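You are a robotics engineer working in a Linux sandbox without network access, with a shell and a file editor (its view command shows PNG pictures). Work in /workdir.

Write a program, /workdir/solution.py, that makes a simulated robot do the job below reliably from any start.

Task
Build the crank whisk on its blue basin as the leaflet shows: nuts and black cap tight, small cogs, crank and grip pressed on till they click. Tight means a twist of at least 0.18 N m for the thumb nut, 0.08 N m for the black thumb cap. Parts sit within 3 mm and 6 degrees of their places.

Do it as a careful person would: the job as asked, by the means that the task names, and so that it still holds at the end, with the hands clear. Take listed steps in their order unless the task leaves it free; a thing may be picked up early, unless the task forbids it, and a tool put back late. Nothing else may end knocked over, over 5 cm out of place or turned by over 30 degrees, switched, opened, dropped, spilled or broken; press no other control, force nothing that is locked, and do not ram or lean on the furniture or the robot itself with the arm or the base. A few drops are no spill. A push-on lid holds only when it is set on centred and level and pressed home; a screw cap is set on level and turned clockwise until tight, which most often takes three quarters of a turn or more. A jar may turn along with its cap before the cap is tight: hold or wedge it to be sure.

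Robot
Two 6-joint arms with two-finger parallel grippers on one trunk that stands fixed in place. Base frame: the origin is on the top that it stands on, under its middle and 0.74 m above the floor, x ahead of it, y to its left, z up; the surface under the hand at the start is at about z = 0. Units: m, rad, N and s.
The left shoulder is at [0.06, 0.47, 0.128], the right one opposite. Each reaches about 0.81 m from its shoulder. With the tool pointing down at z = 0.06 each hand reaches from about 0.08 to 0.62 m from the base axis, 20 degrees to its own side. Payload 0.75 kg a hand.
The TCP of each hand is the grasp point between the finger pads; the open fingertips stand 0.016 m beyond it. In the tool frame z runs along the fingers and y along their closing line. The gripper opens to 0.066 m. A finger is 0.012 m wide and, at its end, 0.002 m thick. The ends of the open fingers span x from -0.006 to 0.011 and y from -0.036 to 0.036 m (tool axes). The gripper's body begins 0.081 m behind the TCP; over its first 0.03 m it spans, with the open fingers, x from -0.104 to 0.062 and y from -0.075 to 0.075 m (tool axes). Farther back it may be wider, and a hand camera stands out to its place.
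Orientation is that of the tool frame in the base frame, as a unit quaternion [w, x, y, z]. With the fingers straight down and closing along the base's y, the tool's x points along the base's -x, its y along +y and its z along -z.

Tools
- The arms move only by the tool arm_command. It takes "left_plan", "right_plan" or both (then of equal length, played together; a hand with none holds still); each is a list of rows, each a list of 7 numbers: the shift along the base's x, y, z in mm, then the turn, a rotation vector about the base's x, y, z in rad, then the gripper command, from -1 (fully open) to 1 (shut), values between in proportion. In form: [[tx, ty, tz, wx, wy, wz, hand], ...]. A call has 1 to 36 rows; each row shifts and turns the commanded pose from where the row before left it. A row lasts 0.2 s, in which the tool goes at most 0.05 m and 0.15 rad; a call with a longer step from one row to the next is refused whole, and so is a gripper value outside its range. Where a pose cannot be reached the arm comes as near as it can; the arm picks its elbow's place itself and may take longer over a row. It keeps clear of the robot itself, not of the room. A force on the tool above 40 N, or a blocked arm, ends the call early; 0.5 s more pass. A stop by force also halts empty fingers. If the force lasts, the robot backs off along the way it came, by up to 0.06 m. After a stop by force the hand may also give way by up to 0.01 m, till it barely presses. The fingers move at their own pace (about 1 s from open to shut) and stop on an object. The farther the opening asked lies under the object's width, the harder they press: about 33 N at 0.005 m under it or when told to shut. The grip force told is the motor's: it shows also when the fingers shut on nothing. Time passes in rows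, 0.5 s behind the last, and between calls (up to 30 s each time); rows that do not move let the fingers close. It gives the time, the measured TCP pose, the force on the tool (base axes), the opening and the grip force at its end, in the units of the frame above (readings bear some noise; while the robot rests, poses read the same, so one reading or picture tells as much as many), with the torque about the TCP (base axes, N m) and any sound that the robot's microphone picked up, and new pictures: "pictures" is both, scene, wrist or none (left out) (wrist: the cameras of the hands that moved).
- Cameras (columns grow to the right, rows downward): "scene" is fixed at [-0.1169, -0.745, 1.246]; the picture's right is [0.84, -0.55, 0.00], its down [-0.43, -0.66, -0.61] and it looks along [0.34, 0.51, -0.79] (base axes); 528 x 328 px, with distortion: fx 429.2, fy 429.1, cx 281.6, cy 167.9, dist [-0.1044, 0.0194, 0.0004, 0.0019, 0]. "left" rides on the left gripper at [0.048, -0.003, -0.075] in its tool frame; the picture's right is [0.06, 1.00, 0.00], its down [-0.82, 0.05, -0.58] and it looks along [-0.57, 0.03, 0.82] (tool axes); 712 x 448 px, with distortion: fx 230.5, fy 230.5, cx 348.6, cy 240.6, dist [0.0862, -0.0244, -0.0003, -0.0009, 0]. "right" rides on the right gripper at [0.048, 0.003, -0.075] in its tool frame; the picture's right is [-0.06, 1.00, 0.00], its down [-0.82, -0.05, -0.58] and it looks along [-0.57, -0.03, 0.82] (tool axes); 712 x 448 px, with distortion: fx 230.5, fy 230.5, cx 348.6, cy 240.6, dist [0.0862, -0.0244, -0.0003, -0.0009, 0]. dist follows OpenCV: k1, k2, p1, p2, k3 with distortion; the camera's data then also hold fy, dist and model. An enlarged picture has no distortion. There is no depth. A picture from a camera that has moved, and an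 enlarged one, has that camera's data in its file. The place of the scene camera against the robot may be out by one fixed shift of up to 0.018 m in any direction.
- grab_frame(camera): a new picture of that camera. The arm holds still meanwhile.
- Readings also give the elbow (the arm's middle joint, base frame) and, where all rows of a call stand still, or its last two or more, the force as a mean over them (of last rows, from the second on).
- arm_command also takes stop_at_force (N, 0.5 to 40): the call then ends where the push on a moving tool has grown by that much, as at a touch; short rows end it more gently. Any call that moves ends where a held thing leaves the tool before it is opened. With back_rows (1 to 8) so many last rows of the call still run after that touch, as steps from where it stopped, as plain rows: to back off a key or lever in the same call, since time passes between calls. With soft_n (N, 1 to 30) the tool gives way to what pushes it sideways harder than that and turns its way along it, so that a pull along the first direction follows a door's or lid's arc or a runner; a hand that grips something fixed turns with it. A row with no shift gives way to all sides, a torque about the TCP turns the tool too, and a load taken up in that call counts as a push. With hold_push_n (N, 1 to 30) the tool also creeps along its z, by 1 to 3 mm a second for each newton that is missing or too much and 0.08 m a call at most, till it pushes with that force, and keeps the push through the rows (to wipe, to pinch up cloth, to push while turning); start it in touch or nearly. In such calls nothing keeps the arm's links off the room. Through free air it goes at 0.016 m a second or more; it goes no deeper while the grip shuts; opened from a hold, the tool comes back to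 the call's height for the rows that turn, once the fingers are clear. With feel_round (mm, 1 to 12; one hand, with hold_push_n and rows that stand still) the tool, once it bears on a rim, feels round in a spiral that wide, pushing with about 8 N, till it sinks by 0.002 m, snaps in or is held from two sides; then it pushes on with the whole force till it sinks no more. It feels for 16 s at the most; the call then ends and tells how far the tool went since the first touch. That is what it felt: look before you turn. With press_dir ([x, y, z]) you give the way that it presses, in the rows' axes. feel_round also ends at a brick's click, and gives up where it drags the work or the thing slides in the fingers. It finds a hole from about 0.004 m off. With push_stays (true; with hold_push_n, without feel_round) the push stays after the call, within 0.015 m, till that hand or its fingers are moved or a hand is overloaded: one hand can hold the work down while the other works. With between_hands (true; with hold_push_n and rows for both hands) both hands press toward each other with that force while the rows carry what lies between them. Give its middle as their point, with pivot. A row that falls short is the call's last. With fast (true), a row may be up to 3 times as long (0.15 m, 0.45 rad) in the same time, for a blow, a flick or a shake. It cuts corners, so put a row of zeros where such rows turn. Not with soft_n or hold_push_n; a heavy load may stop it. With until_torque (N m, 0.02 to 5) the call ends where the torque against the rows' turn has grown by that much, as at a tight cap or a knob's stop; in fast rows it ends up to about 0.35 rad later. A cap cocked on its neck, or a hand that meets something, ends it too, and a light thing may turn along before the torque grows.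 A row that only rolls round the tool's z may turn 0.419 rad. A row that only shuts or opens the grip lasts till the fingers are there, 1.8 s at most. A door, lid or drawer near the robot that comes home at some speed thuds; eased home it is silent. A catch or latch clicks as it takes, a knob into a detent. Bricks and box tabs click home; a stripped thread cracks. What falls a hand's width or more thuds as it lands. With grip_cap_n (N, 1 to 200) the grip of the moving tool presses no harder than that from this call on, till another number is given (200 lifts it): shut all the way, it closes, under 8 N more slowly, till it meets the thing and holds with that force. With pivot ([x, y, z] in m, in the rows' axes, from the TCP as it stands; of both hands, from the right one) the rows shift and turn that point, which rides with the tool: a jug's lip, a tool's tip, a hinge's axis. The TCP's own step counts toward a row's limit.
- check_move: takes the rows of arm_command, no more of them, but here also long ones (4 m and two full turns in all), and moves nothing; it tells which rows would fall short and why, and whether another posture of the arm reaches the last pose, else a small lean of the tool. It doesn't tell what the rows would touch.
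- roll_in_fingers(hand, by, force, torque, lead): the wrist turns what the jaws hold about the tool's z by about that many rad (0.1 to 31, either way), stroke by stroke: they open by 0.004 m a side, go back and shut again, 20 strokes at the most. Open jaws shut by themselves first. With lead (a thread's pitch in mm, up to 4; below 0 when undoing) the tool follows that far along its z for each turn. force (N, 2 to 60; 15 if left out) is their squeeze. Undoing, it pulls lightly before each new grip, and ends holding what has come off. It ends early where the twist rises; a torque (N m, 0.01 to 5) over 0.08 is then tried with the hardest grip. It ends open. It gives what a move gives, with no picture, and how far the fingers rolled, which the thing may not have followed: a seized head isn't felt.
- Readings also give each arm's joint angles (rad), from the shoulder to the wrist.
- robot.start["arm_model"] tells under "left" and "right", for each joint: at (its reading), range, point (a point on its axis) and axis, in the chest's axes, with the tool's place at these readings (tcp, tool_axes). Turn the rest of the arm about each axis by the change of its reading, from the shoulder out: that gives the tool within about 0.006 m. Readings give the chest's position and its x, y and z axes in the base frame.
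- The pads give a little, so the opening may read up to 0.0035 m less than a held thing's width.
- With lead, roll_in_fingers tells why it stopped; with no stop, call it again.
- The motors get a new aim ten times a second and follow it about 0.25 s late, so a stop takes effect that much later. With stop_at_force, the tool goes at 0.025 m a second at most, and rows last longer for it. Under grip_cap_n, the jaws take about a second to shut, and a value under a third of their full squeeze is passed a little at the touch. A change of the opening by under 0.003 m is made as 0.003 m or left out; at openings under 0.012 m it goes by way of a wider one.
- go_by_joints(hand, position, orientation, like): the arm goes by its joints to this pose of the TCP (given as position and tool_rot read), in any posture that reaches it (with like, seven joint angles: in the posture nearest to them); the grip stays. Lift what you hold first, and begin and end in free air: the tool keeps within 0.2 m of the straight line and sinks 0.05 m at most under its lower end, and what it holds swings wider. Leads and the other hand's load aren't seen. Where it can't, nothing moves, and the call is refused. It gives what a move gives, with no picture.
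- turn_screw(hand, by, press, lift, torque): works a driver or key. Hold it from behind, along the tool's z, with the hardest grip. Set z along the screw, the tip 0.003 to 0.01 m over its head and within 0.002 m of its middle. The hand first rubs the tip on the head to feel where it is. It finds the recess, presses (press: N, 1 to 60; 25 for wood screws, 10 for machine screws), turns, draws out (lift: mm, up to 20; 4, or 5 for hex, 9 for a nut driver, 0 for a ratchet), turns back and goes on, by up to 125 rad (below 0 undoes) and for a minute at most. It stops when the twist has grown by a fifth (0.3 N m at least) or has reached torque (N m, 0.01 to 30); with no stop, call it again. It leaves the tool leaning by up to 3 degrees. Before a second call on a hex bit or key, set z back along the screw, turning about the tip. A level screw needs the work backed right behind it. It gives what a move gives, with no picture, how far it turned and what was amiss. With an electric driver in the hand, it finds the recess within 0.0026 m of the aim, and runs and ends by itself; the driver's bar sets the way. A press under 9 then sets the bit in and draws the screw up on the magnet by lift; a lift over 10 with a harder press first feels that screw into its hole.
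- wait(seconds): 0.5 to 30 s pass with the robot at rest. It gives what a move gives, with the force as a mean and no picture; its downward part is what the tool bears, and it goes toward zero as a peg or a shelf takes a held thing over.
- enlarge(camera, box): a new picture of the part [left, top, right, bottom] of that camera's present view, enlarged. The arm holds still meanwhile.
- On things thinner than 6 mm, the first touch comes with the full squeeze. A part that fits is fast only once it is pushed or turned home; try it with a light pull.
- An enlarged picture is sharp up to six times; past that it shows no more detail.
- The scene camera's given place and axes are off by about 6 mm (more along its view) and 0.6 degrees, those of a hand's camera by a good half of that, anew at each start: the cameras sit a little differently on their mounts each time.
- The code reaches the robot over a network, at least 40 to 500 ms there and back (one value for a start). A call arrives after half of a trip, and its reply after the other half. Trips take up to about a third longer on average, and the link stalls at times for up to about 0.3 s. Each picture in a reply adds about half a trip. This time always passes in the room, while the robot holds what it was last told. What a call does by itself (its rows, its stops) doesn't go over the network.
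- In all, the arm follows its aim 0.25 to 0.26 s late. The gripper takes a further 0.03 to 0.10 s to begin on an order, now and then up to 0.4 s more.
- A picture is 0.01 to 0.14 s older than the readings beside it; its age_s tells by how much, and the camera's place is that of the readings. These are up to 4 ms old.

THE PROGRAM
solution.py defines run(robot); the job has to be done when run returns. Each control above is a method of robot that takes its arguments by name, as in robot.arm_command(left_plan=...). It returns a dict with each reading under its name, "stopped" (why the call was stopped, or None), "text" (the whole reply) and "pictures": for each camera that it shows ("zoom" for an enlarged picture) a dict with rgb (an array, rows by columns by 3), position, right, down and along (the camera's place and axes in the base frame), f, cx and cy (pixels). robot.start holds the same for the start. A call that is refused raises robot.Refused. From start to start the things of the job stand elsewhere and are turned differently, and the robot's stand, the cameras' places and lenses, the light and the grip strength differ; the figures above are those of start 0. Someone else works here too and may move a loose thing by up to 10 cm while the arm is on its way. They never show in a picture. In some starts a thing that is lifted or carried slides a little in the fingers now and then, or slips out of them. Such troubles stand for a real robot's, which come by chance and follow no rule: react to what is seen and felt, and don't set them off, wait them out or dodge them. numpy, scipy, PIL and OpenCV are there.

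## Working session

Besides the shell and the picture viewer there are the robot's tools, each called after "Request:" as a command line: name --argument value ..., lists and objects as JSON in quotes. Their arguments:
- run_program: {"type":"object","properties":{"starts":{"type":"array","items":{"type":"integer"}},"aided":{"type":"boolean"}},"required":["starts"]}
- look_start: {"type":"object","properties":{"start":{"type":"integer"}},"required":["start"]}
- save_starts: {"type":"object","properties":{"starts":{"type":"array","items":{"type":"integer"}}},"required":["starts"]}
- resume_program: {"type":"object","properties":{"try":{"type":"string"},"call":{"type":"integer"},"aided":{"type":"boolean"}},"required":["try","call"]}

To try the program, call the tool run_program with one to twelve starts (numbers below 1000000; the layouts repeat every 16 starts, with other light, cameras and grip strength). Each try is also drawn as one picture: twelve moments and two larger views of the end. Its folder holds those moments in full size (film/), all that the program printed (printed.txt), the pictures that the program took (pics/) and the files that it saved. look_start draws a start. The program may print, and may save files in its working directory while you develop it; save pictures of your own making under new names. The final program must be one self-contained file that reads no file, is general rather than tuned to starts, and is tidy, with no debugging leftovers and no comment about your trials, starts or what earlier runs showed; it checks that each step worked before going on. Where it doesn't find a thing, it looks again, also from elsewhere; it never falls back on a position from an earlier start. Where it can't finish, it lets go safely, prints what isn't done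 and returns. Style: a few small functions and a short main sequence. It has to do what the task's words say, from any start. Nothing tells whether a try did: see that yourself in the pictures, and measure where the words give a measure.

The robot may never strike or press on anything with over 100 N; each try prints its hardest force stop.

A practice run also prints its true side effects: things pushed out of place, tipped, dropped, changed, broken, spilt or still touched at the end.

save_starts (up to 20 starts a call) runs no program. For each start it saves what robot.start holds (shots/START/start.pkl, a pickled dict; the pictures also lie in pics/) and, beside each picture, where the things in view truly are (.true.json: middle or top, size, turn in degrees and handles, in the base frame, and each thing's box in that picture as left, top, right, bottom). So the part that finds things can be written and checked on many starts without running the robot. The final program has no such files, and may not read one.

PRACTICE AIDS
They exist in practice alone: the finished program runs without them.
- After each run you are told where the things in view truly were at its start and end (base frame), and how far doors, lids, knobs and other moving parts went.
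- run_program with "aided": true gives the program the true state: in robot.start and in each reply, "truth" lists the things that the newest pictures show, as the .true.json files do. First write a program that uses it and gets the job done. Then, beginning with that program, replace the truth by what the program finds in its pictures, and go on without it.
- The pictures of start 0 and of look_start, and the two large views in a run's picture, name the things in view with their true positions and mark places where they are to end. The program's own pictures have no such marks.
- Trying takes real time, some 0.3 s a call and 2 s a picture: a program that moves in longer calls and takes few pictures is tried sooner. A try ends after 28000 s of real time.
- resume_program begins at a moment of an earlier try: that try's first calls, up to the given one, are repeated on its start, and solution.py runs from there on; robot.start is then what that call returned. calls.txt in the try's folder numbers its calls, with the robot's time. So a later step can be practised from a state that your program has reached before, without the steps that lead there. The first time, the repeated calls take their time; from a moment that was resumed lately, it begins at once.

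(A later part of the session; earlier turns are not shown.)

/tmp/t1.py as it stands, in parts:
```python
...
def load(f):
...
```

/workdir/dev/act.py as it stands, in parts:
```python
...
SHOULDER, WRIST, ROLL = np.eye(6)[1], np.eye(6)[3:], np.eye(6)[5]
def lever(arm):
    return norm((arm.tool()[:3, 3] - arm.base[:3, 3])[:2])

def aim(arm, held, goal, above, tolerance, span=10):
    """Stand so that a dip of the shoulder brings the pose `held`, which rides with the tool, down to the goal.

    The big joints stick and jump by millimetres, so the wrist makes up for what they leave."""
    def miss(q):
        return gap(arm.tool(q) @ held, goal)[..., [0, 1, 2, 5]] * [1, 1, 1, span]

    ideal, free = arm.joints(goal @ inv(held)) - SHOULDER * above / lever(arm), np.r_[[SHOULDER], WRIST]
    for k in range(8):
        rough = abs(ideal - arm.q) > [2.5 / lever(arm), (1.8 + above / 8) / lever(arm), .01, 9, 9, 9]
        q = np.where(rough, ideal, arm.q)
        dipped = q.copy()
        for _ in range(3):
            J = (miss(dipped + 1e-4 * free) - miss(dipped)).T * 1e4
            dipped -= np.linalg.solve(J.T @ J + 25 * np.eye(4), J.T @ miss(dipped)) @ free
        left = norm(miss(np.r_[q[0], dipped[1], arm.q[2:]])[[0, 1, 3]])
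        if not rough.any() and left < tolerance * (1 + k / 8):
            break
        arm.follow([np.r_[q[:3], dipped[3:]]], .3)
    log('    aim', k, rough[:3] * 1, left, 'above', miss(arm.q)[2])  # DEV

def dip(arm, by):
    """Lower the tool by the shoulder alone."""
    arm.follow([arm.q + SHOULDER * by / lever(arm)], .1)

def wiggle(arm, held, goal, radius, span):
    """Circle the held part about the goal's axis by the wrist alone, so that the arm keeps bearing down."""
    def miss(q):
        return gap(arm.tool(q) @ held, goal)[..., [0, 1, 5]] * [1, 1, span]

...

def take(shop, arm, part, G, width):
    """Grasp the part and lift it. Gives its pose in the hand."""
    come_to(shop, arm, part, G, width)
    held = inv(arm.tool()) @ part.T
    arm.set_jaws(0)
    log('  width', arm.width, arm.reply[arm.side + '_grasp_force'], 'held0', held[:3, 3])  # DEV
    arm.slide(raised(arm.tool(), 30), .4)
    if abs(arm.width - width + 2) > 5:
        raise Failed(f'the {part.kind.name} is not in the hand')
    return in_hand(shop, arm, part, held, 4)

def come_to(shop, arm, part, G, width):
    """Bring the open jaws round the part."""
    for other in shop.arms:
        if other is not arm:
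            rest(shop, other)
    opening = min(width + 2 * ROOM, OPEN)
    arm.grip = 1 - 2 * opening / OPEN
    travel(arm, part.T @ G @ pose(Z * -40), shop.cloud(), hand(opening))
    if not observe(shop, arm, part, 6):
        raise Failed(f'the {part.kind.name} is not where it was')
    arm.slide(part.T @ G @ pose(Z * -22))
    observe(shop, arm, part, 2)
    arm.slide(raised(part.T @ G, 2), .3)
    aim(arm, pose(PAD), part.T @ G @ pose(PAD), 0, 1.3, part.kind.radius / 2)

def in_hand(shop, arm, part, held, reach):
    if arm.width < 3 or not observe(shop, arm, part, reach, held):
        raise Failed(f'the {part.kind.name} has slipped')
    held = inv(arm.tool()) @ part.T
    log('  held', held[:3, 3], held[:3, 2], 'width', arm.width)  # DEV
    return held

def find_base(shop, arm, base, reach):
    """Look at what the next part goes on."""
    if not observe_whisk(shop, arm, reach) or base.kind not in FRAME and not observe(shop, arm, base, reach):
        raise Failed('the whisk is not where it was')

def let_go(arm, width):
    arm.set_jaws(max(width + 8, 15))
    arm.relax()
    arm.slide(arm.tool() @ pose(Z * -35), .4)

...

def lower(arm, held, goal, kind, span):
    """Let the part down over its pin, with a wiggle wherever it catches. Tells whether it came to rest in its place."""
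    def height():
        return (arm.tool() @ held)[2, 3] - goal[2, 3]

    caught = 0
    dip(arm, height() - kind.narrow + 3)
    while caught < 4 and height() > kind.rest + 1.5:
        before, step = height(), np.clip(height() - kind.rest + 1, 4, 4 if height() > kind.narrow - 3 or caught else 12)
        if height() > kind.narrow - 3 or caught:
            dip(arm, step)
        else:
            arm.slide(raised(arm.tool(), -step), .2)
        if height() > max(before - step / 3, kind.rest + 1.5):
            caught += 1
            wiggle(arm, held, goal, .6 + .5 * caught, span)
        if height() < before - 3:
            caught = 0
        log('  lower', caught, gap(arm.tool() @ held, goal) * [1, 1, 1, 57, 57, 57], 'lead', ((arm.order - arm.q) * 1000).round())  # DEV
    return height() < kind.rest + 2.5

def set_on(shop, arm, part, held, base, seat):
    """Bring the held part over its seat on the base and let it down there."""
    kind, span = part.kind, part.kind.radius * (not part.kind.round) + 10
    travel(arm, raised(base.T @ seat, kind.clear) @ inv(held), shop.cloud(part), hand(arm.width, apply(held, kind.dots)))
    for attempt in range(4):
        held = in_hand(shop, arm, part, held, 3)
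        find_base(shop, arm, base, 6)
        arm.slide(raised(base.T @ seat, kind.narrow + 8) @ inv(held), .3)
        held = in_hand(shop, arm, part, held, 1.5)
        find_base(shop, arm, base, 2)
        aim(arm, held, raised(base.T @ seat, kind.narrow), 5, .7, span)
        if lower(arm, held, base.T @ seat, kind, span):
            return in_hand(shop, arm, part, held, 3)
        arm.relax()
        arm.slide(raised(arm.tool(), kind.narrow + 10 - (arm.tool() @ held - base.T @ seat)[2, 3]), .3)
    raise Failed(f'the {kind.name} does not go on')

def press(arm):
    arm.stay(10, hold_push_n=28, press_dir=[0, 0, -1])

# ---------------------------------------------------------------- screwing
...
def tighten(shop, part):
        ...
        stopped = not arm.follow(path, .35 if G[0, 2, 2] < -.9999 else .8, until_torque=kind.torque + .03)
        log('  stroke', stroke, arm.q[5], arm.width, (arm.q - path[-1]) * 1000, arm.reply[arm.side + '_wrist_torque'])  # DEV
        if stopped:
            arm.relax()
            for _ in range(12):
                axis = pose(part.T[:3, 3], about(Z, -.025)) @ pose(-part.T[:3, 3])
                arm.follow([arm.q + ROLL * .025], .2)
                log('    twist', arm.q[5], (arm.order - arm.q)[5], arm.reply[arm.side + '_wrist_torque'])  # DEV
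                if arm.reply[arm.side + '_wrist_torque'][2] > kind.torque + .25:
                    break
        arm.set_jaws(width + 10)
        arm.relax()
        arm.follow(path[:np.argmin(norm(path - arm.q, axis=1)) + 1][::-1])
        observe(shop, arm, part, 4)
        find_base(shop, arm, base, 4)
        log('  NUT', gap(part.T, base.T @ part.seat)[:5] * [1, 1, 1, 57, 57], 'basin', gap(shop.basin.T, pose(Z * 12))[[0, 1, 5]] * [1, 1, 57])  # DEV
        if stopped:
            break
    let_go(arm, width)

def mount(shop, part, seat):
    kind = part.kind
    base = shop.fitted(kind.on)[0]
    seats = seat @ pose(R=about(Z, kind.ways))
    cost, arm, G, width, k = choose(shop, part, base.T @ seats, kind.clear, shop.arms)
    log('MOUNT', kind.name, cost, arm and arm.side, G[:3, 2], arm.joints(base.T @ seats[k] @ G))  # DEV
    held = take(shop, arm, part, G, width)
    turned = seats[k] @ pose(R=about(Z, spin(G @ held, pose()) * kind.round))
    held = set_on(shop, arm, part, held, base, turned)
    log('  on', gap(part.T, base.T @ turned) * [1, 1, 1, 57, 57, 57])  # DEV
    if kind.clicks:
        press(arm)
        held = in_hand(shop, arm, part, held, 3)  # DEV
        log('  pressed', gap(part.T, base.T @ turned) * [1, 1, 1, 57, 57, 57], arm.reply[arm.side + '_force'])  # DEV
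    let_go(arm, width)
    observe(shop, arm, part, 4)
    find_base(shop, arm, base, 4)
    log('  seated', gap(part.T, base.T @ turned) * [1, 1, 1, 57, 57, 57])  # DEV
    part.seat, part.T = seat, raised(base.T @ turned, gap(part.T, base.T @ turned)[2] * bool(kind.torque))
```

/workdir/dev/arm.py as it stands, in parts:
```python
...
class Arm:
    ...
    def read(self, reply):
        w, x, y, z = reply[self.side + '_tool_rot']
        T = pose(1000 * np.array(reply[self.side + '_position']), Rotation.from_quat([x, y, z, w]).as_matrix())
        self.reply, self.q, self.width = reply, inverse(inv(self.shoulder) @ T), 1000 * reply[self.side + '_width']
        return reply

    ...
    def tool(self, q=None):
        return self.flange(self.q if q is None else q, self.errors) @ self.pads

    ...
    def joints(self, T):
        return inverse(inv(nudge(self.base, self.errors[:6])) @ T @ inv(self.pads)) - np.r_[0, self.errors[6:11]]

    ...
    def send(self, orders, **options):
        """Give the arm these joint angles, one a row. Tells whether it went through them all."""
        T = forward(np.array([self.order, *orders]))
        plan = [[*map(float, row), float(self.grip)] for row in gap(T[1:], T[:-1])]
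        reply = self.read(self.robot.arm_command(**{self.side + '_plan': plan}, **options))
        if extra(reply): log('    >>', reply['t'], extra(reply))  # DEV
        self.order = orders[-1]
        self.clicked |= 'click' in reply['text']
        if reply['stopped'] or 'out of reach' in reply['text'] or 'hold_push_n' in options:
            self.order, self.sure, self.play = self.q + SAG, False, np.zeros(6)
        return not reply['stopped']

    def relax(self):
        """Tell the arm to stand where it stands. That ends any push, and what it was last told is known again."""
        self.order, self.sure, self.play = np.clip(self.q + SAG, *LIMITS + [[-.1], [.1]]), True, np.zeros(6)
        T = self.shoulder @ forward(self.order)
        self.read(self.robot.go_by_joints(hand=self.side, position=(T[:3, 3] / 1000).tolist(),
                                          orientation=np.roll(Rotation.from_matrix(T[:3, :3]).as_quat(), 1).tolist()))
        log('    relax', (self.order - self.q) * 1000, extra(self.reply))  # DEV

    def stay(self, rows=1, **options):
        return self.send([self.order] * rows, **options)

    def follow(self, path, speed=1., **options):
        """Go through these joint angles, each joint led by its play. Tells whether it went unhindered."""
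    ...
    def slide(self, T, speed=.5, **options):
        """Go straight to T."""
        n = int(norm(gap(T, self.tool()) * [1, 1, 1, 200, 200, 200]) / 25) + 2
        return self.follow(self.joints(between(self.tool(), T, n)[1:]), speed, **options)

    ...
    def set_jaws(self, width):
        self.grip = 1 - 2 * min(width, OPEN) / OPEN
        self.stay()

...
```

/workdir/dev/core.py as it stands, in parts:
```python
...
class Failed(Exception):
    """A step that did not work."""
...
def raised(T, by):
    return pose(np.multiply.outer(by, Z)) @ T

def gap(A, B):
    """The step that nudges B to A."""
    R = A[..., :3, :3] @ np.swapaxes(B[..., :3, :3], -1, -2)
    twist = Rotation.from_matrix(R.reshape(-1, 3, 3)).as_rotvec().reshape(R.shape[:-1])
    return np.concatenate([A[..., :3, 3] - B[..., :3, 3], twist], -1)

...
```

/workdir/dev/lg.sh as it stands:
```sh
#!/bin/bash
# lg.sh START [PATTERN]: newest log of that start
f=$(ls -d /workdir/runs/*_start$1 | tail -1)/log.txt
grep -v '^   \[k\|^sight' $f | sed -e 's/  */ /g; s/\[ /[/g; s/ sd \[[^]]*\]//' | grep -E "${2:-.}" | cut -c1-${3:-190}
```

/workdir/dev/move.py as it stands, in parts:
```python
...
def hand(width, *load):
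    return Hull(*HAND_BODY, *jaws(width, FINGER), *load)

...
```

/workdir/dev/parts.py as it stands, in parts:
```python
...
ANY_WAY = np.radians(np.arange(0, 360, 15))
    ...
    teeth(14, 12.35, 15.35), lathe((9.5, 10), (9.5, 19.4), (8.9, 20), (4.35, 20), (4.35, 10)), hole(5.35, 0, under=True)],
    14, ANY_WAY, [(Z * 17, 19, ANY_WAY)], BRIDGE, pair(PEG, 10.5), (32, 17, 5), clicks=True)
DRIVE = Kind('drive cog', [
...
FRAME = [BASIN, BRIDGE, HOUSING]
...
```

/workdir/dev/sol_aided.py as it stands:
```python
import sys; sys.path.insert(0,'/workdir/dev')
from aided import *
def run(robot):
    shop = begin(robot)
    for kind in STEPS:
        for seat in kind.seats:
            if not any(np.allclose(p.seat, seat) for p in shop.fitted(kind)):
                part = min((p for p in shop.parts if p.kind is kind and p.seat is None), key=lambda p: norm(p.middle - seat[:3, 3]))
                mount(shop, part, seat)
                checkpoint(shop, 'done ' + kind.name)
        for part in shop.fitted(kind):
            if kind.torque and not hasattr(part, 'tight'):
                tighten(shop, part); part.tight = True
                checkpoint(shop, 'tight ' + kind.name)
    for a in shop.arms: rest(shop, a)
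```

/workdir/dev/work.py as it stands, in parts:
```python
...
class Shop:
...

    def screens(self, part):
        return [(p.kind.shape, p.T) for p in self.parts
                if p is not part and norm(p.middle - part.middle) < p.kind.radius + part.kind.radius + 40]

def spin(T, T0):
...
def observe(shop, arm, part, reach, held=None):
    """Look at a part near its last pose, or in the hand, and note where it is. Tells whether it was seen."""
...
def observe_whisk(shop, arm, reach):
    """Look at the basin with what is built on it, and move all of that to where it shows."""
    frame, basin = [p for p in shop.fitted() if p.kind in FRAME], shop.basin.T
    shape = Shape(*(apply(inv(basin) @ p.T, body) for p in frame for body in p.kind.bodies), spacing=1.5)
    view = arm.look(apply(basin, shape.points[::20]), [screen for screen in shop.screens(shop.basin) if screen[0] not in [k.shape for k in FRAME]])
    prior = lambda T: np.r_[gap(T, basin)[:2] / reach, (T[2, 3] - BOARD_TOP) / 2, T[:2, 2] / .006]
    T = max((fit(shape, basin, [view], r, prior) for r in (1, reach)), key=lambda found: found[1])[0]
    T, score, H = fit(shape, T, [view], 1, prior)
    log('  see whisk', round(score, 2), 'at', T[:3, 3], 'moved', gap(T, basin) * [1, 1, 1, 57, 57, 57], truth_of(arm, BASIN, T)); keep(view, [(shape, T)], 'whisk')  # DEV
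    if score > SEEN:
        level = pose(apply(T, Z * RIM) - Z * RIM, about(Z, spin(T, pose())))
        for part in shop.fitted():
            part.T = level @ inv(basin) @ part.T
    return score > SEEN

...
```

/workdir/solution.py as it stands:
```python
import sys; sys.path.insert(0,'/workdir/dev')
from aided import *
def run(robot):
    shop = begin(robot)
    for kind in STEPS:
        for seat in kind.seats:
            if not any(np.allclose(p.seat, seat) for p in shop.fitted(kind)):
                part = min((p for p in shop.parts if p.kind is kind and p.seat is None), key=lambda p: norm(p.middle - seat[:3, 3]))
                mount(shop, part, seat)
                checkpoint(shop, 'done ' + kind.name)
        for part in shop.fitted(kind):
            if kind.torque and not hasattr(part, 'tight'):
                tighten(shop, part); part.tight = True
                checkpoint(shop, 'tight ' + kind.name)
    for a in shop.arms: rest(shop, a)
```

```bash
cd /workdir
python - <<'E'
def sub(f,a,b):
    s=open(f).read(); assert s.count(a)==1,(f,a,s.count(a)); open(f,'w').write(s.replace(a,b))
sub('dev/arm.py',"self.clicked |= 'click' in reply['text']","self.clicked |= 'snap' in reply['text'] or 'click' in reply['text']")
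sub('dev/work.py','''    def screens(self, part):
        return [(p.kind.shape, p.T) for p in self.parts
                if p is not part and norm(p.middle - part.middle) < p.kind.radius + part.kind.radius + 40]
''','''    def screens(self, part, *more):
        return [(p.kind.shape, p.T) for p in self.parts
                if p not in (part, *more) and norm(p.middle - part.middle) < p.kind.radius + part.kind.radius + 40]
''')
sub('dev/work.py',"[screen for screen in shop.screens(shop.basin) if screen[0] not in [k.shape for k in FRAME]]","shop.screens(*frame)")
sub('dev/parts.py',"[(Z * 17, 19, ANY_WAY)]","[(Z * 18, 19, ANY_WAY)]")
s=open('dev/act.py').read()
i=s.index('    ideal, free = arm'); j=s.index('def dip')
s=s[:i]+'''    ideal, free = arm.joints(goal @ inv(held)), np.r_[[SHOULDER], WRIST]
    for k in range(9):
        dipped = np.where(abs(ideal - arm.q) > [2.5 / lever(arm), 9, .01, 9, 9, 9], ideal, arm.q)
        for _ in range(3):
            J = (miss(dipped + 1e-4 * free) - miss(dipped)).T * 1e4
            dipped -= np.linalg.solve(J.T @ J + 25 * np.eye(4), J.T @ miss(dipped)) @ free
        rise = (dipped[1] - arm.q[1]) * lever(arm) - above
        level = abs(rise) < 1.2 + above / 6 + k / 8
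        left = norm(miss(np.r_[arm.q[0], dipped[1], arm.q[2:]])[[0, 1, 3]])
        if level and left < tolerance * (1 + k / 8) or k == 8:
            break
        arm.follow([np.r_[dipped[0], arm.q[1] + (not level) * rise / lever(arm), dipped[2:]]], .3)
    log('    aim', k, left, 'above', miss(arm.q)[2])  # DEV

'''+s[j:]
i=s.index('def take('); j=s.index('def come_to')
s=s[:i]+'''def take(shop, arm, part, G, width):
    """Grasp the part and lift it. Gives its pose in the hand."""
    come_to(shop, arm, part, G, width)
    held = inv(arm.tool()) @ part.T
    arm.set_jaws(0)
    log('  width', arm.width, arm.reply[arm.side + '_grasp_force'], 'held0', held[:3, 3])  # DEV
    if abs(arm.width - width + 2) > 4:
        let_go(arm, arm.width)
        raise Failed(f'the {part.kind.name} is not well in the hand')
    arm.slide(raised(arm.tool(), 30), .4)
    return in_hand(shop, arm, part, held, 4)

'''+s[j:]
i=s.index('def lower('); j=s.index('def set_on')
s=s[:i]+'''def lower(arm, held, goal, kind, span):
    """Let the part down over its pin, with a wiggle wherever it catches. Tells whether it came to rest in its place."""
    wiggles, lowest = 0, np.inf
    for _ in range(40):
        height = (arm.tool() @ held - goal)[2, 3]
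        bears = (arm.order - arm.q)[1] > .002 + .002 * wiggles
        wiggles, lowest = (0, height) if height < lowest - 3 else (wiggles, lowest)
        log('  lower', wiggles, gap(arm.tool() @ held, goal) * [1, 1, 1, 57, 57, 57], 'lead', ((arm.order - arm.q) * 1000).round())  # DEV
        if height < kind.rest + (2.5 if bears else 0) or wiggles == 5:
            return wiggles < 5
        if bears:
            wiggles += 1
            wiggle(arm, held, goal, .5 + .4 * wiggles, span)
        elif height > kind.narrow - 6 or height < kind.rest + 4 or wiggles:
            dip(arm, 4)
        else:
            arm.slide(raised(arm.tool(), -min(8, height - kind.rest)), .2)
    return False

'''+s[j:]
s=s.replace('''    arm.stay(10, hold_push_n=28, press_dir=[0, 0, -1])
''','''    arm.clicked = False
    arm.stay(10, hold_push_n=28, press_dir=[0, 0, -1])
    log('  press', arm.clicked, arm.reply[arm.side + '_force'])  # DEV
    arm.relax()
''')
s=s.replace("""        observe(shop, arm, part, 4)
        find_base(shop, arm, base, 4)
""","""        observe_whisk(shop, arm, 4)
        observe(shop, arm, part, 3)
""")
s=s.replace("kind.torque + .25:","2 * kind.torque + .08:")
open('dev/act.py','w').write(s)
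sub('dev/sol_aided.py','''                mount(shop, part, seat)
''','''                for attempt in range(3):
                    try:
                        mount(shop, part, seat); break
                    except Failed as why:
                        log('FAILED', why)
                        if 'not well' not in str(why): raise
''')
E
cp dev/sol_aided.py solution.py
```

```text
(no output)
```

Request:
run_program --starts '[0,27]' --aided true

```text
start 0: the program crashed; ended at 1027 s after 794 calls; force stops 1, the hardest at 40 N; side effects: cw knob is still touched; picture: runs/027_start0/film.png
truly, at the start (base frame, m): eared whisking basin middle [0.345, 0.0, 0.072], turned -90.0 degrees; whisk bridge middle [0.335, 0.3, 0.061], turned -90.0 degrees; wire beater middle [0.504, 0.146, 0.068], turned 80.0 degrees; wire beater middle [0.473, 0.341, 0.068], turned 51.0 degrees; splash guard middle [0.457, -0.225, 0.027], turned -90.0 degrees; splash guard middle [0.198, -0.125, 0.027], turned -83.0 degrees; drive cog middle [0.384, -0.298, 0.038], turned -108.0 degrees; cog housing middle [0.459, -0.434, 0.026], turned 110.0 degrees; small cog middle [0.204, -0.021, 0.022], turned -89.0 degrees; thumb nut middle [0.267, 0.169, 0.02], turned -70.0 degrees; small cog middle [0.47, -0.334, 0.022], turned 143.0 degrees; thumb nut middle [0.215, 0.165, 0.02], turned -175.0 degrees; crank arm middle [0.223, -0.302, 0.027], turned 152.0 degrees; black thumb cap middle [0.236, 0.236, 0.021], turned -98.0 degrees; crank grip middle [0.309, -0.412, 0.025], turned 77.0 degrees; whisk board middle [0.345, 0.0, 0.016], turned -90.0 degrees
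truly, at the end (base frame, m): eared whisking basin middle [0.345, -0.004, 0.072], turned -94.0 degrees; whisk bridge middle [0.345, -0.005, 0.144], turned -95.0 degrees; wire beater middle [0.348, 0.03, 0.08], turned 58.0 degrees; wire beater middle [0.343, -0.038, 0.08], turned -2.0 degrees; splash guard middle [0.457, -0.225, 0.027], turned -90.0 degrees; splash guard middle [0.198, -0.125, 0.027], turned -83.0 degrees; drive cog middle [0.346, -0.005, 0.143], turned -71.0 degrees; cog housing middle [0.344, -0.005, 0.131], turned -93.0 degrees; small cog middle [0.348, 0.03, 0.128], turned 145.0 degrees; thumb nut middle [0.353, 0.093, 0.125], turned -117.0 degrees; small cog middle [0.343, -0.038, 0.128], turned -140.0 degrees; thumb nut middle [0.338, -0.101, 0.125], turned -154.0 degrees; crank arm middle [0.338, -0.028, 0.172], turned -107.0 degrees; black thumb cap middle [0.236, 0.236, 0.021], turned -98.0 degrees; crank grip middle [0.343, -0.058, 0.222], turned -92.0 degrees; whisk board middle [0.345, 0.0, 0.016], turned -90.0 degrees
Traceback (most recent call last):
  File "solution.py", line 11, in run
    mount(shop, part, seat); break
    ~~~~~^^^^^^^^^^^^^^^^^^
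  File "/workdir/dev/act.py", line 193, in mount
    held = set_on(shop, arm, part, held, base, turned)
  File "/workdir/dev/act.py", line 121, in set_on
    find_base(shop, arm, base, 6)
    ~~~~~~~~~^^^^^^^^^^^^^^^^^^^^
  File "/workdir/dev/act.py", line 85, in find_base
    raise Failed('the whisk is not where it was')
core.Failed: the whisk is not where it was

start 27: the program crashed; ended at 1154 s after 851 calls; force stops 1, the hardest at 40 N; side effects: none; picture: runs/027_start27/film.png
truly, at the start (base frame, m): eared whisking basin middle [0.345, 0.0, 0.072], turned -90.0 degrees; whisk bridge middle [0.335, 0.3, 0.061], turned -90.0 degrees; wire beater middle [0.508, 0.133, 0.068], turned 120.0 degrees; wire beater middle [0.419, 0.278, 0.068], turned -122.0 degrees; splash guard middle [0.457, -0.225, 0.027], turned -90.0 degrees; splash guard middle [0.367, -0.225, 0.027], turned -90.0 degrees; drive cog middle [0.239, -0.16, 0.038], turned 132.0 degrees; cog housing middle [0.303, -0.39, 0.026], turned 68.0 degrees; small cog middle [0.239, -0.015, 0.022], turned -180.0 degrees; thumb nut middle [0.223, 0.077, 0.02], turned 79.0 degrees; small cog middle [0.191, -0.024, 0.022], turned 15.0 degrees; thumb nut middle [0.193, 0.188, 0.02], turned 57.0 degrees; crank arm middle [0.183, -0.24, 0.027], turned -97.0 degrees; black thumb cap middle [0.314, 0.158, 0.021], turned -67.0 degrees; crank grip middle [0.397, -0.415, 0.025], turned 21.0 degrees; whisk board middle [0.345, 0.0, 0.016], turned -90.0 degrees
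truly, at the end (base frame, m): eared whisking basin middle [0.349, -0.004, 0.072], turned -91.0 degrees; whisk bridge middle [0.348, -0.003, 0.144], turned -91.0 degrees; wire beater middle [0.349, 0.03, 0.08], turned 85.0 degrees; wire beater middle [0.348, -0.037, 0.08], turned -167.0 degrees; splash guard middle [0.457, -0.225, 0.027], turned -90.0 degrees; splash guard middle [0.367, -0.225, 0.027], turned -90.0 degrees; drive cog middle [0.348, -0.003, 0.143], turned 158.0 degrees; cog housing middle [0.349, -0.004, 0.131], turned -91.0 degrees; small cog middle [0.349, 0.03, 0.128], turned 23.0 degrees; thumb nut middle [0.351, 0.093, 0.125], turned 47.0 degrees; thumb nut middle [0.347, -0.101, 0.125], turned -150.0 degrees; crank arm middle [0.352, -0.028, 0.172], turned -81.0 degrees; black thumb cap middle [0.314, 0.158, 0.021], turned -67.0 degrees; crank grip middle [0.356, -0.058, 0.185], turned -37.0 degrees; whisk board middle [0.345, 0.0, 0.016], turned -90.0 degrees; whisk leaflet middle [0.625, -0.27, 0.133], turned -90.0 degrees
Traceback (most recent call last):
  File "solution.py", line 11, in run
    mount(shop, part, seat); break
    ~~~~~^^^^^^^^^^^^^^^^^^
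  File "/workdir/dev/act.py", line 201, in mount
    find_base(shop, arm, base, 4)
    ~~~~~~~~~^^^^^^^^^^^^^^^^^^^^
  File "/workdir/dev/act.py", line 85, in find_base
    raise Failed('the whisk is not where it was')
core.Failed: the whisk is not where it was
```

```bash
cd /workdir
dev/lg.sh 0 '.' 190 | awk '/MOUNT drive/{c++} c>=1' | grep -E 'MOUNT|lower|CK|>>| on |seated|press|held0|FAILED|see (whisk|crank|grip)' | cut -c1-150; dev/lg.sh 0 'NUT' | cut -c1-80 | tr '\n' ';'
```

```text
MOUNT drive cog 1.024 right [-0.1 0.37 -0.92] [1.02 0.41 1.28 -0.04 1.08 0.04]
 width 20.0 33.1 held0 [13.37 0.69 38.83]
 see whisk 0.71 at [-0.26 -4.9 11.53] moved [-0.68 -0.27 0.11 0.08 -0.07 0.17] | err [-0.33 0.02 -0.57] tilt 0.1/0 yaw -94.0
 see whisk 0.73 at [0.11 -4.72 11.71] moved [0.49 0.31 0.18 0.09 -0.13 -0.04] | err [-0.02 0.19 -0.39] tilt 0.2/0 yaw -94.0
 lower 0 [0.07 0.13 58.32 0.3 -0.26 -0.47] lead [6. -41. -8. -6. 2. 4.]
 lower 0 [-0.63 0.72 54.62 -0.33 -0.31 -0.49] lead [1. -8. -5. 2. -2. -1.]
 lower 0 [-0.4 0.92 51.57 -0.63 -0.22 -0.51] lead [1. -6. -5. 4. -1. -2.]
 lower 0 [-0.3 0.91 51.37 -0.65 -0.23 -0.41] lead [1. 1. -5. 4. -1. 0.]
 lower 0 [0.2 1.17 44.56 -1.31 0.06 -0.45] lead [1. -4. -4. 6. -1. -1.]
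 lower 0 [0.29 0.85 37.25 -1.32 0.08 -0.52] lead [1. -3. -3. 6. -4. -1.]
 lower 0 [0.17 0.3 31.74 -1.38 0.42 -0.49] lead [4. -4. 9. 1. -18. 3.]
 lower 0 [-0.19 0.59 24.97 -1.23 0.35 -0.35] lead [4. -3. 8. 0. -17. 5.]
 lower 0 [-0.45 -0.11 15.74 -1.36 0.44 -0.64] lead [3. -2. 5. 2. -16. -1.]
 lower 0 [-0.19 -0.05 8.55 -1.25 0.52 -0.79] lead [4. -2. 7. 1. -18. -3.]
 lower 0 [-0.19 0.43 1.25 -1.25 0.53 -0.81] lead [4. -3. 11. 2. -21. -3.]
 lower 0 [-0.09 0.67 0.78 -1.04 0.38 -0.81] lead [4. 7. 4. 3. -12. -4.]
 on [0.2 0.73 0.89 -0.47 -0.44 -0.8 ]
 see whisk 0.72 at [-0.02 -3.99 11.38] moved [0.08 0.87 -0.33 0.18 -0.09 0.13] | err [-0.11 -0.18 -0.72] tilt 0.2/0 yaw -94.0
 seated [0.28 0.22 0.63 -0.01 -0.11 -0.93]
== CK done drive cog call 686 t 909.7
MOUNT housing 1.222 right [0. 0.38 -0.92] [0.94 0.46 1.25 0.21 1.13 -0.65]
 width 54.8 32.7 held0 [10.52 0.12 27.44]
 see whisk 0.83 at [0.2 -4.25 11.97] moved [0.36 0.03 0.59 0. 0. 2.41] | err [0.2 -0.26 -0.13] tilt 0.0/0 yaw -94.0
 see whisk 0.81 at [-0.56 -4.15 11.97] moved [-0.76 0.1 0. 0.01 -0.08 -1.88] | err [-0.65 -0.17 -0.13] tilt 0.1/0 yaw -94.0
 lower 0 [0.28 0.5 18.42 0.51 0.39 -0.2 ] lead [-3. -46. -1. 0. -4. 4.]
 lower 0 [1.11 -0.05 16.61 0.43 0.34 -0.37] lead [-2. -5. -5. 2. 0. 2.]
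 lower 0 [1.12 -0.86 11.65 -0.05 0.75 -0.71] lead [-1. -5. -8. 3. 1. -3.]
 lower 0 [1.17 -0.88 9.81 -0.3 0.82 -0.61] lead [-2. -2. -6. 5. -2. -3.]
 lower 0 [1.32 -0.83 4.27 -0.62 1.16 -0.64] lead [-1. -3. -8. 3. 1. -1.]
 lower 0 [1.57 -0.32 1.44 -0.8 1.04 -0.09] lead [-2. -7. 4. 5. -10. -5.]
 lower 0 [1.73 0.29 1.27 -0.54 0.96 -0.11] lead [-1. 1. 0. 2. -3. -3.]
 lower 0 [1.64 0.38 0.77 -0.56 0.94 -0.04] lead [-2. 8. -0. 2. -2. -1.]
 on [1.46 0.43 0.7 0.09 1.74 -0.13]
 see whisk 0.7 at [-0.63 -3.91 11.11] moved [0.07 0.27 -0.86 0.36 -0.03 -0.79] | err [-0.67 -0.28 -0.99] tilt 0.4/0 yaw -94.0
 seated [1.85 0.73 0.54 0.03 0.34 0.59]
== CK done housing call 725 t 950.9
MOUNT crank 13.052 right [-0.26 0. -0.97] [0.97 0.51 1.04 0.12 1.39 2.58]
 see crank 0.59 at [-100.55 -314.7 13.79] moved [-0.46 -1.43 1.75 -2.44 2.81 1.7 ] | err [-0.62 -1.15 1.3 ] tilt 0.9/0 yaw 152.0
 see crank 0.71 at [-101.05 -314.73 14.1 ] moved [-0.5 -0.03 0.31 0.28 0.65 0.16] | err [-0.98 -1.31 1.91] tilt 0.4/0 yaw 152.0
 width 26.8 32.8 held0 [2.13 -0.32 18.02]
 see crank 0.67 at [-102.18 -314.85 46.22] moved [0.15 -0.16 0.7 0.87 0.01 -1.77] | err [-0.79 -1.15 1.28] tilt 0.6/0 yaw 151.0
 see crank 0.75 at [-0.47 -2.93 190.89] moved [0.06 0.19 0.55 0.52 -0.22 -0.03] | err [1.56 0.39 1.65] tilt 0.3/0 yaw -95.0
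 see whisk 0.72 at [0.92 -4.49 11.05] moved [1.61 0.01 -0.06 -0.08 0.16 0.14] | err [1.08 -0.41 -1.05] tilt 0.2/0 yaw -94.0
 see crank 0.74 at [1.55 -5.01 179.49] moved [-0.03 -0.04 -0.08 -0.2 0.14 -0. ] | err [1.53 0.38 1.37] tilt 0.1/0 yaw -95.0
 see whisk 0.7 at [0.76 -4.55 11.37] moved [-0.41 -0.19 0.32 -0.12 0.25 -0.01] | err [1.03 -0.42 -0.73] tilt 0.3/0 yaw -94.0
 lower 0 [-0.17 -0.77 16.65 0.43 -0.25 0.09] lead [-0. -44. -2. -5. -10. -2.]
 lower 0 [1.35 -0.12 14.52 0.67 -0.68 0.19] lead [0. -1. -12. -3. 6. 2.]
 lower 0 [1.25 -0.35 6.76 -0.3 -0.02 0.27] lead [0. -11. -6. -2. -4. 2.]
 lower 0 [1.03 -0.07 4.94 -0.38 0.06 0.28] lead [-0. -5. -9. -3. -1. 2.]
 see crank 0.73 at [2.23 -4.31 161.59] moved [0.01 -0. -0.02 -0.17 -0.11 0.06] | err [1.36 0.2 1.67] tilt 0.6/1 yaw -95.0
 on [1.04 0.03 4.72 -0.55 -0.05 0.34]
 >> 989.0 heard: snap
 press True [5.6, 8.7, 34.3]
 see crank 0.44 at [1.75 1.05 144.37] moved [-0.76 -0.29 -2.72 -2.2 6.08 -0.72] | err [2.58 5.36 -13.81] tilt 4.6/0 yaw -95.0
 pressed [0.56 5.39 -12.5 0.37 4.6 -0.86] [7.5, 9.4, 9.6]
 see crank 0.4 at [-0.79 2.19 141.74] moved [-2.54 1.13 -2.63 3.44 5.34 -0.85] | err [1.99 6.65 -16.89] tilt 10.7/0 yaw -97.0
 see whisk 0.61 at [0.95 -4.53 11.79] moved [-0.24 -0.19 0.42 0.26 -0.06 -0. ] | err [0.88 -0.8 -0.31] tilt 0.3/0 yaw -94.0
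 seated [0.9 6.02 -12.92 0.37 4.6 -0.86]
== CK done crank call 768 t 997.7
MOUNT grip 4.25 right [0.5 0. -0.87] [0.96 0.15 1.59 -0.01 0.9 -0.03]
 see grip 0.8 at [-37.95 -392.43 23.92] moved [-5.3 1.23 1.91 1.49 -2.44 -3.15] | err [-0.33 -1.19 1.79] tilt 84.3/85 yaw 155.0
 see grip 0.76 at [-37.63 -392.34 23.65] moved [0.32 0.09 -0.27 0.77 2.17 -0.17] | err [0. -1.11 1.48] tilt 84.4/85 yaw 155.0
 >> 1010.4 stopped in row 1 (right hand): the force on the tool passed its limit at 40 N (the readings are from after the stop); the commanded pose is
 width 24.2 33.1 held0 [8.84 -1.38 27.08]
 see grip 0.8 at [-36.7 -392.21 56.14] moved [0.25 0.2 -0.03 -0.15 -0.67 1.42] | err [0.32 -0.08 1.03] tilt 84.2/84 yaw 155.0
 see grip 0.76 at [-1.91 -57.18 203.55] moved [0.06 0.09 -0.08 -0.07 -0.06 1.46] | err [-0.07 0.73 1.2 ] tilt 0.6/1 yaw -92.0
 see whisk 0.53 at [0.13 -4.38 11.58] moved [-0.71 0.58 -0.21 -0.08 -0.33 0.31] | err [-0.22 -0.3 -0.52] tilt 0.3/0 yaw -94.0
 see crank 0.34 at [0.25 -4.78 158.96] moved [0.68 -0.53 1.89 0.05 -0.08 -4.23] | err [3.55 -1.21 1.79] tilt 0.1/0 yaw -107.0
FAILED the whisk is not where it was
 NUT [-0.57 1.08 4.48 -0.2 -0.16] basin [-2.8 -2.45 -4.21]; NUT [-0.55 0.93 3.95 -0.25 0.05] basin [-2.84 -1.8 -3.96]; NUT [-0.6 0.9 2.92 -0.28 -0.09] basin [-2.56 -1.85 -3.95]; NUT [-0.42 1.19 2.04 -0.31 -0.29] basin [-2.81 -1.7 -3.83]; NUT [-0.62 0.89 1.55 -0.2 -0.1 ] basin [-2.84 -0.94 -3.42]; NUT [-0.36 0.85 0.72 -0.37 -0.2 ] basin [-3.17 -0.79 -3.04]; NUT [-0.57 0.98 -0.07 -0.31 -0.23] basin [-3.4 -0.45 -2.63]; NUT [-0.56 0.8 -0.37 -0.3 -0.12] basin [-2.86 -0.18 -2.95]; NUT [0.73 0.15 4.86 0.23 0.06] basin [-3.39 -1.29 -2.82]; NUT [0.82 0.11 4.05 0.26 0.17] basin [-2.27 -3.2 -3.24]; NUT [0.79 0.19 3.64 0.4 0.12] basin [-2.35 -3.48 -3.02]; NUT [0.9 0.08 2.47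 0.35 0.11] basin [-1.9 -3.31 -3.29]; NUT [0.91 0.11 1.88 0.37 0.1 ] basin [-1.91 -3.71 -3.61]; NUT [1.5 0.47 1.27 4.83 -0.43] basin [-2.11 -4.11 -3.58]; NUT [1.59 0.33 0.72 4.57 -0.13] basin [-0.13 -5.66 -4.45]; NUT [1.53 0.44 0.02 4.7 -0.3 ] basin [0.01 -6.1 -4.89];
```

```bash
cd /workdir && dev/lg.sh 27 '.' 190 | awk '/MOUNT drive/{c++} c>=1' | grep -E 'MOUNT|CK|>>| on |seated|press|held0|FAILED|see (crank|grip)' | cut -c1-150;  dev/lg.sh 27 'see' | tail -3; for s in 0 27; do dev/lg.sh $s 'lower [1-9]|>>|FAILED' 120; done
```

```text
MOUNT drive cog 0.969 right [-0. -0.26 -0.97] [1.02 0.49 1.13 0.02 1.24 -0.06]
 width 20.7 32.9 held0 [10.45 -2.04 41.22]
 on [-0.71 1.12 0.71 0.44 0.69 0.22]
 seated [-0.18 0.28 0.78 -0.09 -0.11 0.7 ]
== CK done drive cog call 723 t 1018.9
MOUNT housing 1.22 right [-0. 0.26 -0.97] [0.96 0.5 1.15 0.16 1.24 2.48]
 width 54.8 32.9 held0 [-2.41 -0.1 27.13]
 on [0.43 2.59 0.35 0.17 0.53 0.31]
 seated [0.65 1.79 0.86 0.49 0.52 0.58]
== CK done housing call 763 t 1062.8
MOUNT crank 8.584 right [-0.22 -0.13 -0.97] [0.93 0.6 0.89 0.25 1.51 1.95]
 see crank 0.51 at [-158.55 -215.32 12.28] moved [0.86 -0.86 0.18 -1.3 0.98 -0.35] | err [0.38 0.05 -0.07] tilt 0.5/0 yaw -97.0
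 see crank 0.58 at [-158.73 -215.12 13.6 ] moved [-0.19 0.19 1.31 -0.09 0.42 -0.08] | err [0.27 0.27 1.3 ] tilt 0.7/0 yaw -97.0
 width 27.0 33.4 held0 [0.93 0.13 16.91]
 see crank 0.6 at [-160.29 -215.84 43.34] moved [-0.52 -0.06 -0.06 -0.58 0.05 0.29] | err [-0.22 -0.23 1.4 ] tilt 0.6/0 yaw -97.0
 see crank 0.81 at [3.68 -1.47 189.31] moved [0.04 0.1 0.56 -0.06 -0.25 0.26] | err [0.32 0.97 2.38] tilt 0.5/0 yaw -91.0
 see crank 0.79 at [4.24 -4.31 178.37] moved [0. -0.03 -0.06 -0.15 0.14 -0.03] | err [0.97 0.93 2.12] tilt 0.2/1 yaw -91.0
 see crank 0.78 at [3.83 -3.84 160.17] moved [-0.03 -0.08 -0.05 -0.59 0.2 0.1 ] | err [0.94 0.7 2.4 ] tilt 1.4/1 yaw -90.0
 on [-0.26 0.09 2.99 -0.89 1.09 0.15]
 >> 1095.1 heard: snap | stopped in row 10 (right hand): the force on the tool passed its limit at 40 N (the readings are from after the stop); the co
 press True [3.1, 3.1, 3.1]
 see crank 0.7 at [4.52 -1.97 159.08] moved [0.91 -0.84 5.83 0.11 -2.52 1.7 ] | err [1.19 0.74 0.9 ] tilt 3.5/0 yaw -90.0
 pressed [0.43 1.96 1.9 2.31 -2.59 1.27] [9.1, 11.4, 11.6]
 see crank 0.79 at [3.7 -2.23 159.59] moved [-0.82 -0.25 0.51 -2.03 2.65 0.06] | err [1.06 -0.01 2.3 ] tilt 0.3/0 yaw -89.0
 seated [-0.4 1.83 2.82 0.31 0.09 1.35]
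== CK done crank call 803 t 1103.8
MOUNT grip 7.101 right [0.92 -0. -0.38] [0.56 0.41 1.58 1.24 1.35 1.14]
 see grip 0.74 at [65.82 -403.14 23.92] moved [-2.53 5.96 2.08 5.29 -1.57 -3.99] | err [-0.91 -0.66 1.62] tilt 84.8/85 yaw 99.0
 see grip 0.73 at [65.87 -402.91 23.85] moved [0.05 0.22 -0.08 -8.09 -2.63 0.85] | err [-0.85 -0.47 1.52] tilt 84.9/85 yaw 99.0
 width 24.1 32.9 held0 [-12.04 -0.45 17.62]
 see grip 0.74 at [64.91 -403.14 56.33] moved [0.4 0.5 1.27 4.64 1.39 -0.96] | err [-0.85 -0.6 0.91] tilt 85.1/85 yaw 101.0
 see grip 0.76 at [3.68 -56.93 201.64] moved [-0.17 0.12 -0.64 -1.82 -1.29 -3.91] | err [0.25 0.6 0.28] tilt 2.1/0 yaw -30.0
 see crank 0.54 at [2.31 -2.19 157.34] moved [-1.36 1.29 -0.38 0.02 -4.44 1.8 ] | err [-1.54 0.09 0.13] tilt 4.5/0 yaw -89.0
 see grip 0.72 at [2.14 -57.31 196.03] moved [-0.03 -0.08 0.26 0.73 0.69 -2.31] | err [0.92 0.38 1.64] tilt 3.9/4 yaw -28.0
 see crank 0.73 at [3.58 -1.69 157.81] moved [0.41 0.26 0.52 1.42 4.68 -0.68] | err [0.86 0.22 -0.01] tilt 1.6/0 yaw -89.0
 see grip 0.73 at [7.31 -57.56 168.43] moved [0.18 -0.36 0.43 0.21 0.41 -3.38] | err [0.11 -0.12 1.05] tilt 3.0/3 yaw -29.0
 on [3.22 -0.97 3.59 0.16 2.25 -0.55]
 >> 1145.2 heard: snap
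 press True [2.3, -10.9, 29.5]
 see grip 0.74 at [12.54 -57.51 166.8 ] moved [0.48 -0.88 4.35 -2.8 -1.85 0.75] | err [0.48 0.68 1.43] tilt 2.5/3 yaw -36.0
 pressed [8.45 -0.91 1.96 0.95 -0.36 -1.41] [0.9, -1.0, 2.4]
 see grip 0.82 at [12.15 -57.71 167.03] moved [-0.39 -0.2 0.24 -1.78 -0.49 -0.58] | err [0.93 0.06 0.68] tilt 1.0/1 yaw -37.0
 see crank 0.42 at [3.05 -2.32 158.69] moved [-0.05 -0.59 1.62 0.22 0.59 1.13] | err [-2.9 0.55 0.77] tilt 1.9/1 yaw -81.0
FAILED the whisk is not where it was
 see grip 0.82 at [12.15 -57.71 167.03] moved [-0.39 -0.2 0.24 -1.78 -0.49 -0.58] | err [0.93 0.06 0.68] tilt 1.0/1 yaw -37.0
 see whisk 0.6 at [4.07 -3.8 11.43] moved [-0.48 -0.59 -0.74 -0.32 0. 0.31] | err [0.07 0.54 -0.67] tilt 0.3/0 yaw -91.0
 see crank 0.42 at [3.05 -2.32 158.69] moved [-0.05 -0.59 1.62 0.22 0.59 1.13] | err [-2.9 0.55 0.77] tilt 1.9/1 yaw -81.0
 lower 1 [1.33 -1.59 7.88 -0.89 -0.25 0.09] lead [1. 18. 15. -1. 13. -7.]
 >> 234.5 left hand out of reach, approached as far as the arm can: row 1 (row 1: the arm can't take that pose from this
 >> 535.1 stopped in row 24 (left hand): the torque grew by the amount asked; the commanded pose is now the measured one
 >> 745.9 stopped in row 31 (right hand): the torque grew by the amount asked; the commanded pose is now the measured on
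 >> 818.4 heard: snap
 >> 862.2 heard: snap
 >> 989.0 heard: snap
 >> 1010.4 stopped in row 1 (right hand): the force on the tool passed its limit at 40 N (the readings are from after th
FAILED the whisk is not where it was
 lower 1 [2.28 -1.14 24.99 0.3 0.55 -0.01] lead [-2. 1. 1. 4. -3. -4.]
 lower 1 [2.47 -1.19 24.88 0.25 0.45 -0. ] lead [-2. 9. -2. 3. -0. -4.]
 lower 1 [0.68 3.85 13.81 0.99 1.37 0.23] lead [-7. 13. 0. -1. -7. -3.]
 lower 2 [1.96 2.91 13.54 0.63 1.45 0.19] lead [-11. 11. 1. -1. -7. -3.]
 lower 3 [2.02 1.95 13.38 0.25 1.67 -0.13] lead [-14. 12. -1. -12. -5. -8.]
 lower 4 [2.68 0.39 13.28 -0.33 1.88 0.09] lead [-17. 12. -2. -15. 1. -10.]
 lower 1 [0.19 -3.86 8.36 -0.89 1.77 -0.11] lead [-10. 11. 6. -7. 12. -8.]
 lower 2 [-0.18 -2.61 8.21 -0.62 1.77 -0.04] lead [-10. 13. 4. -5. 16. -8.]
 lower 3 [-0.6 -1.22 7.84 0.01 1.93 -0.1 ] lead [-9. 7. 14. -11. 8. -9.]
 lower 3 [-0.6 -0.92 7.64 0.01 1.93 -0.1 ] lead [-9. 15. 11. -11. 9. -10.]
 lower 4 [-0.71 -0.72 7.34 0. 1.93 -0.1 ] lead [-9. 16. 9. -7. 13. -12.]
 lower 5 [-0.69 -0.98 6.85 0.15 1.72 0.09] lead [-6. 15. 9. -9. 14. -7.]
 lower 1 [0.22 -3.09 25.93 0.43 -0.16 -0.26] lead [1. 2. 1. -1. 4. -6.]
 lower 1 [0.11 -3.09 25.94 0.43 -0.15 -0.1 ] lead [1. 10. 1. -1. 4. -3.]
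 lower 2 [-0.58 -2.12 25.73 0.75 0.2 -0.11] lead [0. 6. 7. 6. 1. -5.]
 lower 3 [-0.73 -1.87 25.53 0.79 0.04 -0.09] lead [1. 8. 2. 1. 10. -5.]
 >> 604.9 stopped in row 26 (left hand): the torque grew by the amount asked; the commanded pose is now the measured one
 >> 833.7 stopped in row 30 (right hand): the torque grew by the amount asked; the commanded pose is now the measured on
 >> 910.5 heard: snap
 >> 962.8 heard: snap
 >> 1095.1 heard: snap | stopped in row 10 (right hand): the force on the tool passed its limit at 40 N (the readings ar
 >> 1145.2 heard: snap
FAILED the whisk is not where it was
```

```bash
cd /workdir && cat > /tmp/t3.py <<'E'
import pickle,numpy as np,cv2,glob
rec=pickle.load(open('/workdir/runs/025_start27/rec.pkl','rb'))
o=np.array([r[0] for r in rec])*1000; q=np.array([r[1] for r in rec])*1000
im=np.full((640,1440,3),255,np.uint8)
for j in range(6):
    off=np.median(q[:,2,j]-o[:,j]); e=o[1:,j]+off-q[:-1,2,j]; d0=q[1:,0,j]-q[:-1,2,j]; d=q[1:,2,j]-q[:-1,2,j]
    cx,cy=240+480*(j%3),160+320*(j//3); s=6 if j==1 else 14
    cv2.line(im,(cx-200,cy),(cx+200,cy),(0,0,0)); cv2.line(im,(cx,cy-150),(cx,cy+150),(0,0,0)); cv2.line(im,(cx-150,cy+150),(cx+150,cy-150),(200,200,200))
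    for t in range(-30,31,5): cv2.line(im,(cx+t*s,cy-3),(cx+t*s,cy+3),(0,0,0)) if abs(t*s)<220 else 0
    for a,b,c in zip(e,d,d0): cv2.circle(im,(int(cx+a*s),int(cy-b*s)),2,(0,0,255),-1); cv2.circle(im,(int(cx+a*s),int(cy-c*s)),1,(255,0,0),-1)
    k=np.polyfit(e,d,1); k0=np.polyfit(e,d0,1); print(j,off.round(1),'settled slope',k.round(2),'res',(d-np.polyval(k,e)).std().round(2),'| end slope',k0.round(2),(d0-np.polyval(k0,e)).std().round(2),'| lag sd',(e-d).std().round(2))
cv2.imwrite('/tmp/m.png',im)
E
python /tmp/t3.py
```

```text
0 0.0 settled slope [ 0.47 -0.04] res 0.98 | end slope [ 0.33 -0.1 ] 0.89 | lag sd 1.63
1 23.4 settled slope [ 0.19 -0.1 ] res 1.93 | end slope [0.12 0.08] 1.68 | lag sd 9.78
2 3.3 settled slope [ 0.45 -0.12] res 2.3 | end slope [ 0.25 -0.  ] 2.08 | lag sd 3.39
3 0.6 settled slope [ 0.61 -0.1 ] res 2.39 | end slope [0.54 0.05] 2.14 | lag sd 2.97
4 2.9 settled slope [ 0.55 -0.25] res 3.08 | end slope [0.47 0.07] 3.22 | lag sd 3.95
5 -0.6 settled slope [0.61 0.15] res 2.62 | end slope [ 0.57 -0.05] 2.46 | lag sd 3.18
```

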